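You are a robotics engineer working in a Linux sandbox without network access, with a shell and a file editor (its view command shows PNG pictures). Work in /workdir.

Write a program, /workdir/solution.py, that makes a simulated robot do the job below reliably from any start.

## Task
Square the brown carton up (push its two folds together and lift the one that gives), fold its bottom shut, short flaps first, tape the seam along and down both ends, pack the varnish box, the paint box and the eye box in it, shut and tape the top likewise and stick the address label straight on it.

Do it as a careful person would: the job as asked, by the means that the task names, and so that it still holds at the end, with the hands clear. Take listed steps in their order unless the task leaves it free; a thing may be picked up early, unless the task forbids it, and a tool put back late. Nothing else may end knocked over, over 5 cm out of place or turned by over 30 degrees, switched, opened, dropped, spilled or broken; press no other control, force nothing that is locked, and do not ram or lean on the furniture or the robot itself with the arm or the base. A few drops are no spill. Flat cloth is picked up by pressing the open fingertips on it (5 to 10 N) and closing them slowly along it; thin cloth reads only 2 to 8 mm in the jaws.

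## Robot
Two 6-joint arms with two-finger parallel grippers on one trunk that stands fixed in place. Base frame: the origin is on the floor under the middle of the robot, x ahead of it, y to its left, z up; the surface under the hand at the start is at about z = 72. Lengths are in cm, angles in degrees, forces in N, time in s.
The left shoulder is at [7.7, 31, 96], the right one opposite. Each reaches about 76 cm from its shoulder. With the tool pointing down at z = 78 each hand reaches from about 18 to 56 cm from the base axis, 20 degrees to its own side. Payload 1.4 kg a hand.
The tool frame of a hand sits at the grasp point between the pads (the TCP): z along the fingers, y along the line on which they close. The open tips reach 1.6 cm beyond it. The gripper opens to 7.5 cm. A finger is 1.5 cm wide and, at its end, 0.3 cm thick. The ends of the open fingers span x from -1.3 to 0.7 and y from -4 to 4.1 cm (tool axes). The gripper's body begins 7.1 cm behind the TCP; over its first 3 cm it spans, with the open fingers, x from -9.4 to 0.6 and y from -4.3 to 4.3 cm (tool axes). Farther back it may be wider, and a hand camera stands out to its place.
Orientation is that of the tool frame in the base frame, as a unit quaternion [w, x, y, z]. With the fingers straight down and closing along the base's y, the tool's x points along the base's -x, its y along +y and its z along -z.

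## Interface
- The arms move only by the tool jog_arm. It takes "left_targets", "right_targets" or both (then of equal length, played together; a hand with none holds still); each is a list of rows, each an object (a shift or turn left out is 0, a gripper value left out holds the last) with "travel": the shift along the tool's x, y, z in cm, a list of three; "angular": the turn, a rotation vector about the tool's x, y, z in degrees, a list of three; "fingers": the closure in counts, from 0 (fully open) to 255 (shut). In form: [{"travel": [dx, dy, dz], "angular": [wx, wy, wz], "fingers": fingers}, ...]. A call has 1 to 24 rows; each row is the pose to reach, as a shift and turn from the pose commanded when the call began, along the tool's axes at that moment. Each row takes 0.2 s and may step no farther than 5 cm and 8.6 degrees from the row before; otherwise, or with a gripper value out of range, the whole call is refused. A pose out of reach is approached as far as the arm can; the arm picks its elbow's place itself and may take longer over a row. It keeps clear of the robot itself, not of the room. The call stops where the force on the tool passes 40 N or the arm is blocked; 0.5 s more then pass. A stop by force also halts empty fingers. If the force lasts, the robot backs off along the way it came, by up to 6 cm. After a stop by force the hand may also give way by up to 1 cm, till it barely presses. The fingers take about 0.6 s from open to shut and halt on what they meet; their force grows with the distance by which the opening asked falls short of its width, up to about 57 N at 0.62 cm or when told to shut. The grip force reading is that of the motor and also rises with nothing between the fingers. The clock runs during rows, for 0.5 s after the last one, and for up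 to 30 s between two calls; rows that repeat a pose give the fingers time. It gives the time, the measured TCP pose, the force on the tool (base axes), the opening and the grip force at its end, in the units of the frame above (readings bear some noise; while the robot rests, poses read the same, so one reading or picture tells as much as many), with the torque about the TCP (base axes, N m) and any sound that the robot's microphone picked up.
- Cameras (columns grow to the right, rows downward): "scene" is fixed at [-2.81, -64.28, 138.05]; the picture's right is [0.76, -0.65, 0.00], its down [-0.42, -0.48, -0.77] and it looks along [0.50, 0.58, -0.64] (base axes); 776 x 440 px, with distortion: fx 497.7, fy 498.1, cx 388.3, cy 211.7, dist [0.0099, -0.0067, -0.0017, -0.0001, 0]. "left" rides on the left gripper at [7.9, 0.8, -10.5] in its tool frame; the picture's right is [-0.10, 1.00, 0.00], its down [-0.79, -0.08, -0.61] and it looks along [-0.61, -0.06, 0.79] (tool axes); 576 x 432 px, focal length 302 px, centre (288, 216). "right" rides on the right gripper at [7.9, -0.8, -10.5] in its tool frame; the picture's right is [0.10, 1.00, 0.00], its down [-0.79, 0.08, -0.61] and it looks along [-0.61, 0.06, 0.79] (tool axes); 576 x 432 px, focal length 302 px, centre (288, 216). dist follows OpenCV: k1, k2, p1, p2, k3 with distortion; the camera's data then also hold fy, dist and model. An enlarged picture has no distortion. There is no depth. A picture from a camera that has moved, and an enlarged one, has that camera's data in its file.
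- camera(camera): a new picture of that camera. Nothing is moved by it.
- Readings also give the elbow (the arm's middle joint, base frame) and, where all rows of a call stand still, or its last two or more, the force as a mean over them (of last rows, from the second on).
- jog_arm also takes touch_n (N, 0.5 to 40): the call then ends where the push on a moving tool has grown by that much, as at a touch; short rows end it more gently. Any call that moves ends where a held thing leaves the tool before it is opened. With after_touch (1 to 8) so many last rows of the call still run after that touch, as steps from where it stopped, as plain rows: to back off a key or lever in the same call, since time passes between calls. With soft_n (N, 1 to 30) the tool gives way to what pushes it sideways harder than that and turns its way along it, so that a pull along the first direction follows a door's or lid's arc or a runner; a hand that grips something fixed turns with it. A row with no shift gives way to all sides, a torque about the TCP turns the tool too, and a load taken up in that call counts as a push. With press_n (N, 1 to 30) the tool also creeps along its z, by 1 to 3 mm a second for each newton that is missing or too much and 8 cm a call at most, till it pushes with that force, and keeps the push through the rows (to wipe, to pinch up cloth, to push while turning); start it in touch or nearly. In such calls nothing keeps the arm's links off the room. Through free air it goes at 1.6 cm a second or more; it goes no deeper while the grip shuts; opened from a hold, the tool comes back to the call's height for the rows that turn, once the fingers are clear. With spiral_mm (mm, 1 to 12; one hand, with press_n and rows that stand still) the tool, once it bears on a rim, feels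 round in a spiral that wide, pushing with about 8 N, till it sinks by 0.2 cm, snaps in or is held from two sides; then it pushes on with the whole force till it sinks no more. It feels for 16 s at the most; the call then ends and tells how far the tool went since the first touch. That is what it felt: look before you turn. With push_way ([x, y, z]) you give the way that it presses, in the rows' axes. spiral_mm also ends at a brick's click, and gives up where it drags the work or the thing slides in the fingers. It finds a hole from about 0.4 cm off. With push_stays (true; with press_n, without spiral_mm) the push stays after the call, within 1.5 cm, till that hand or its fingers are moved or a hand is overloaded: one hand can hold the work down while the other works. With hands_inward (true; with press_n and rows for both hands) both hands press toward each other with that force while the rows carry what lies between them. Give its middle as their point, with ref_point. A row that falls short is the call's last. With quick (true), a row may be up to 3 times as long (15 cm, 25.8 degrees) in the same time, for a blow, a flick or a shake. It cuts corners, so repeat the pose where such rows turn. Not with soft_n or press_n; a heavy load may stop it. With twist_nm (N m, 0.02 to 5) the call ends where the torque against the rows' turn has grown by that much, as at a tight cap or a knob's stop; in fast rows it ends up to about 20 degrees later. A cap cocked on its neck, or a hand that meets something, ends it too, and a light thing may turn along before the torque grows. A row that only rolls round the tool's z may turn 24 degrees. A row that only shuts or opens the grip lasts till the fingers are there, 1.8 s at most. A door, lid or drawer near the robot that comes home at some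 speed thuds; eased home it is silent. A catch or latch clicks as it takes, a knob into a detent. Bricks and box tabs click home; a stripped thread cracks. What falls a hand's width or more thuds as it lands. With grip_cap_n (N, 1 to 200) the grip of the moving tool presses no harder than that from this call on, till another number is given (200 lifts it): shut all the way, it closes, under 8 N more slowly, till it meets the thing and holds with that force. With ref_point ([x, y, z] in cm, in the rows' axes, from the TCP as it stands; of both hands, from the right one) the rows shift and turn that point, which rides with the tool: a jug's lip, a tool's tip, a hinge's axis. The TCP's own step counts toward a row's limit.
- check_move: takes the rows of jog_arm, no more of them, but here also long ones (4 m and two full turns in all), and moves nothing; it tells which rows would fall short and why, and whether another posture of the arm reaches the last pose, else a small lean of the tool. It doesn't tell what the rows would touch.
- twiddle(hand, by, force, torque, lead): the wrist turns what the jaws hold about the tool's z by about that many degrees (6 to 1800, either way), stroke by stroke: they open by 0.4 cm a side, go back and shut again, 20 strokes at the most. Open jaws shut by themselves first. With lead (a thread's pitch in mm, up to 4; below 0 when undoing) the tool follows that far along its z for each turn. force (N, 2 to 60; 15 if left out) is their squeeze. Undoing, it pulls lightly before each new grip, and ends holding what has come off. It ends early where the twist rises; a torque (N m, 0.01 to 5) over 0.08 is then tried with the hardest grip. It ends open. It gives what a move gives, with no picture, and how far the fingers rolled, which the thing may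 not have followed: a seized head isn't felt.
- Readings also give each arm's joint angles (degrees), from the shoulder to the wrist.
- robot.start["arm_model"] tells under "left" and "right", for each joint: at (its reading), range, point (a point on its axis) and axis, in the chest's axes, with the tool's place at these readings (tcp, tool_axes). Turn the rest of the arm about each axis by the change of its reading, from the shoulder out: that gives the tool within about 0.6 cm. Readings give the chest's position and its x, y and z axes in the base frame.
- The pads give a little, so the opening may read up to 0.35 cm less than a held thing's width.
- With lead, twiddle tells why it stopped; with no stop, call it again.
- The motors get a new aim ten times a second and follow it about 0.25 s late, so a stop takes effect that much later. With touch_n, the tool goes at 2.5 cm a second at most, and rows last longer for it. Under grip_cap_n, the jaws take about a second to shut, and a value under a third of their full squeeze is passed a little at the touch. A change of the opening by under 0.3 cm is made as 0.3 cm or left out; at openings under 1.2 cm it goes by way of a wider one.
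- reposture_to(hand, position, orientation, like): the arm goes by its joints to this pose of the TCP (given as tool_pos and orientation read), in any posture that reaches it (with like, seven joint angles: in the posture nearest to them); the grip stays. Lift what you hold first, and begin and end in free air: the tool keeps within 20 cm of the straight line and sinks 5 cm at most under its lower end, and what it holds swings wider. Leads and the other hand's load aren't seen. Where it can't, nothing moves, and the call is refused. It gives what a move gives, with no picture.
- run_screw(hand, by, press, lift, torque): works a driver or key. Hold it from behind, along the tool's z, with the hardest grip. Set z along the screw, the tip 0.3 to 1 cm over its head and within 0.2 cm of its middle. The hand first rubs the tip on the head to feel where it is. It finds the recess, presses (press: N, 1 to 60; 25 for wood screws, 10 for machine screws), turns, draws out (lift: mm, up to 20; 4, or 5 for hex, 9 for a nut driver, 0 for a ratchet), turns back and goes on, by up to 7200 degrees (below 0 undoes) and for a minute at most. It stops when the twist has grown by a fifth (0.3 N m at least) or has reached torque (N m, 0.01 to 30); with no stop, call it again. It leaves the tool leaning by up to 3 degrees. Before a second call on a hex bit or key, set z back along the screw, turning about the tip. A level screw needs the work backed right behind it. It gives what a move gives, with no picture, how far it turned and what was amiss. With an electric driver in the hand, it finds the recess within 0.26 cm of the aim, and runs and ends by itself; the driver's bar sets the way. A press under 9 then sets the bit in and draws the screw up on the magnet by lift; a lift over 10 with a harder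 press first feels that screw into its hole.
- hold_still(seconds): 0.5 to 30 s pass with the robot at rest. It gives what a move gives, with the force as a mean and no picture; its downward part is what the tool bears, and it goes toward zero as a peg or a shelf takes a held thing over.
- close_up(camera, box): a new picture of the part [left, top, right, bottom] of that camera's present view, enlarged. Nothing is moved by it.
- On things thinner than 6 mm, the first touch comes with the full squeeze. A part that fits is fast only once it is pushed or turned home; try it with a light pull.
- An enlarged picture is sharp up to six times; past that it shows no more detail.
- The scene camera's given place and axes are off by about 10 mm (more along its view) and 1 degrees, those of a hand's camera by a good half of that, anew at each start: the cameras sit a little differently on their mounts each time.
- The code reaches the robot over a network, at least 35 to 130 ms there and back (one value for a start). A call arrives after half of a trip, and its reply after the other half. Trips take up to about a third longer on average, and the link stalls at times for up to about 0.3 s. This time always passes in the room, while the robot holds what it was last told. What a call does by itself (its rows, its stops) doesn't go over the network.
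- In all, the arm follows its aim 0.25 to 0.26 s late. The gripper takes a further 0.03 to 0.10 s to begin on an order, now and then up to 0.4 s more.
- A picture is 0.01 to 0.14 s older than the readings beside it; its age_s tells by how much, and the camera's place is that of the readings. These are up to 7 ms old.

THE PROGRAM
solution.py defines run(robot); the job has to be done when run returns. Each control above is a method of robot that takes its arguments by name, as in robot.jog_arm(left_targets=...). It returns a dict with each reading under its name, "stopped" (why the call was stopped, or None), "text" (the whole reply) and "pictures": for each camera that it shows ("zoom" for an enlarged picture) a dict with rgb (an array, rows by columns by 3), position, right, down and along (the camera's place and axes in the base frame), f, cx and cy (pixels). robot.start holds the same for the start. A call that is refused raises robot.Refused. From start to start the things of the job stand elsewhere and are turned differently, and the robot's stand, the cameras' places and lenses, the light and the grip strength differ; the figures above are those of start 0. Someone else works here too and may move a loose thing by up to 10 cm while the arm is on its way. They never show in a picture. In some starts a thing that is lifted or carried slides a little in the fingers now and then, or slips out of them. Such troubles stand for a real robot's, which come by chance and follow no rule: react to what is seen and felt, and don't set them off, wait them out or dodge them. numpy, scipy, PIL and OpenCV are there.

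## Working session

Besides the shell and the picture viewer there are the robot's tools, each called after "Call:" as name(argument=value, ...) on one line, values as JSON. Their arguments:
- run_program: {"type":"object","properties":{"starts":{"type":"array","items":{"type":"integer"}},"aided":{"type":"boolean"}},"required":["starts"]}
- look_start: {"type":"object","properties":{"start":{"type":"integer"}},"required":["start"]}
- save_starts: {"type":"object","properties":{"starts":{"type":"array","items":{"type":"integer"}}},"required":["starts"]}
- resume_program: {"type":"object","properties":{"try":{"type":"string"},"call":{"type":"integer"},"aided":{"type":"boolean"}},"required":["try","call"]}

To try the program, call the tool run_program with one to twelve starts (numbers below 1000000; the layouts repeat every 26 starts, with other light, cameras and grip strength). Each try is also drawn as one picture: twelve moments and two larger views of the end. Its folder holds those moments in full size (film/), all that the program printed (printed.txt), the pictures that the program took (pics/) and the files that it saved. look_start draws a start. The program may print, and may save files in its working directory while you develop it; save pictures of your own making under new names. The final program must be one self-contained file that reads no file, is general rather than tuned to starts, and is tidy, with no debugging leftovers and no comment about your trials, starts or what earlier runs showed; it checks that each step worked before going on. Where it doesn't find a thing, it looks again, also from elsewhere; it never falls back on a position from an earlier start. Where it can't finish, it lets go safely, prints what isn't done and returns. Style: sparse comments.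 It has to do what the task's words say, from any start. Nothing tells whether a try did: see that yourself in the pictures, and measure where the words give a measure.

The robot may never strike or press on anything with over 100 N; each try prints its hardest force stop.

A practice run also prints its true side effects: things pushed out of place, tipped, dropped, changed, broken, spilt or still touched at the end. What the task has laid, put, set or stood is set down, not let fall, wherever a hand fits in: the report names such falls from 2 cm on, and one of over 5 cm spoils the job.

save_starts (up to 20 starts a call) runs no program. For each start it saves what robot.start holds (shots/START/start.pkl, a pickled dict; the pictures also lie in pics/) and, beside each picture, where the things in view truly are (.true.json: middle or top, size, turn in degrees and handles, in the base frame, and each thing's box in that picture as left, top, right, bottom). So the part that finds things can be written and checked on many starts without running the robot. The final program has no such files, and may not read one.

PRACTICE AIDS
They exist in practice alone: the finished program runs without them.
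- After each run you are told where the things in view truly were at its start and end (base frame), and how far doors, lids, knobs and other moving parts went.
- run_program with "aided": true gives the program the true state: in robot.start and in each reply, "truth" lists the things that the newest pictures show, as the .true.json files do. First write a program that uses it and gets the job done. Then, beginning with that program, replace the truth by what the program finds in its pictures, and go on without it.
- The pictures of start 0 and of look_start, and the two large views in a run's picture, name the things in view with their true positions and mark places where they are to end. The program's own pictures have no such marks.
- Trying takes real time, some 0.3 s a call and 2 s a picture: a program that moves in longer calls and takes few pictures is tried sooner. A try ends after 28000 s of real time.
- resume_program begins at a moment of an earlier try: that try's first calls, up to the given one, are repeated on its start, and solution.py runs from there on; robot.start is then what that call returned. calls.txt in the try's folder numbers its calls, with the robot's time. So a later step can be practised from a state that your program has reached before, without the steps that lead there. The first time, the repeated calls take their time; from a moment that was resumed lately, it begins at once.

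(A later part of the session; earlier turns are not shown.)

View /tmp/l.png

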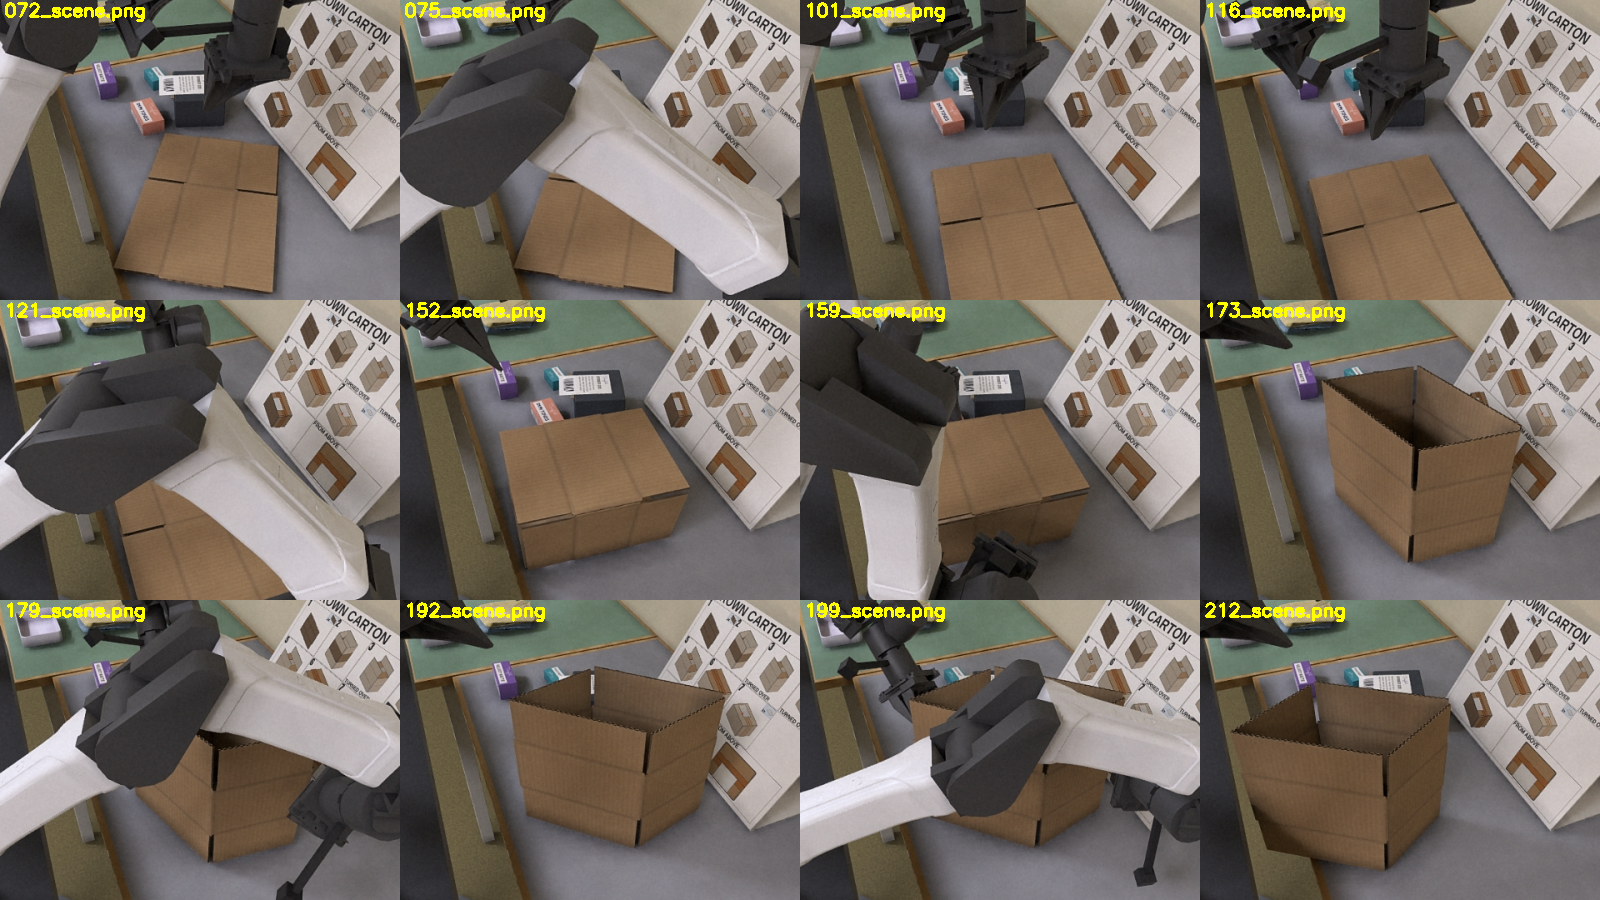

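View /tmp/chk1.png

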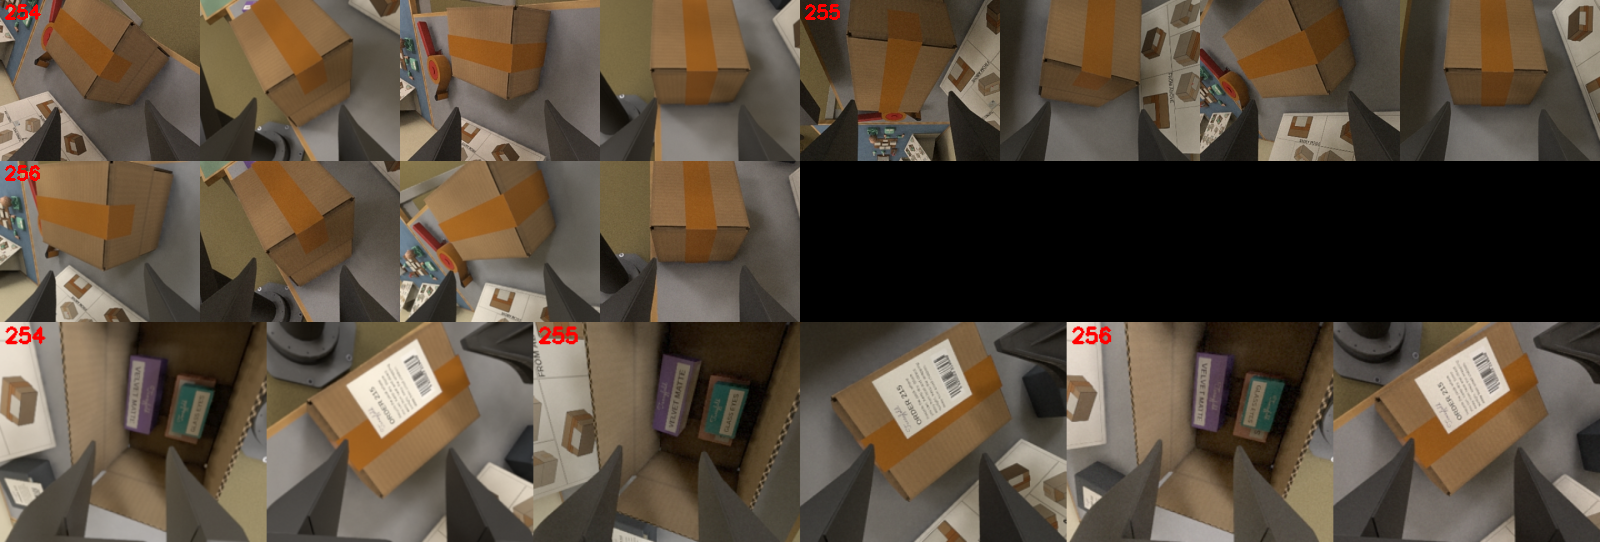

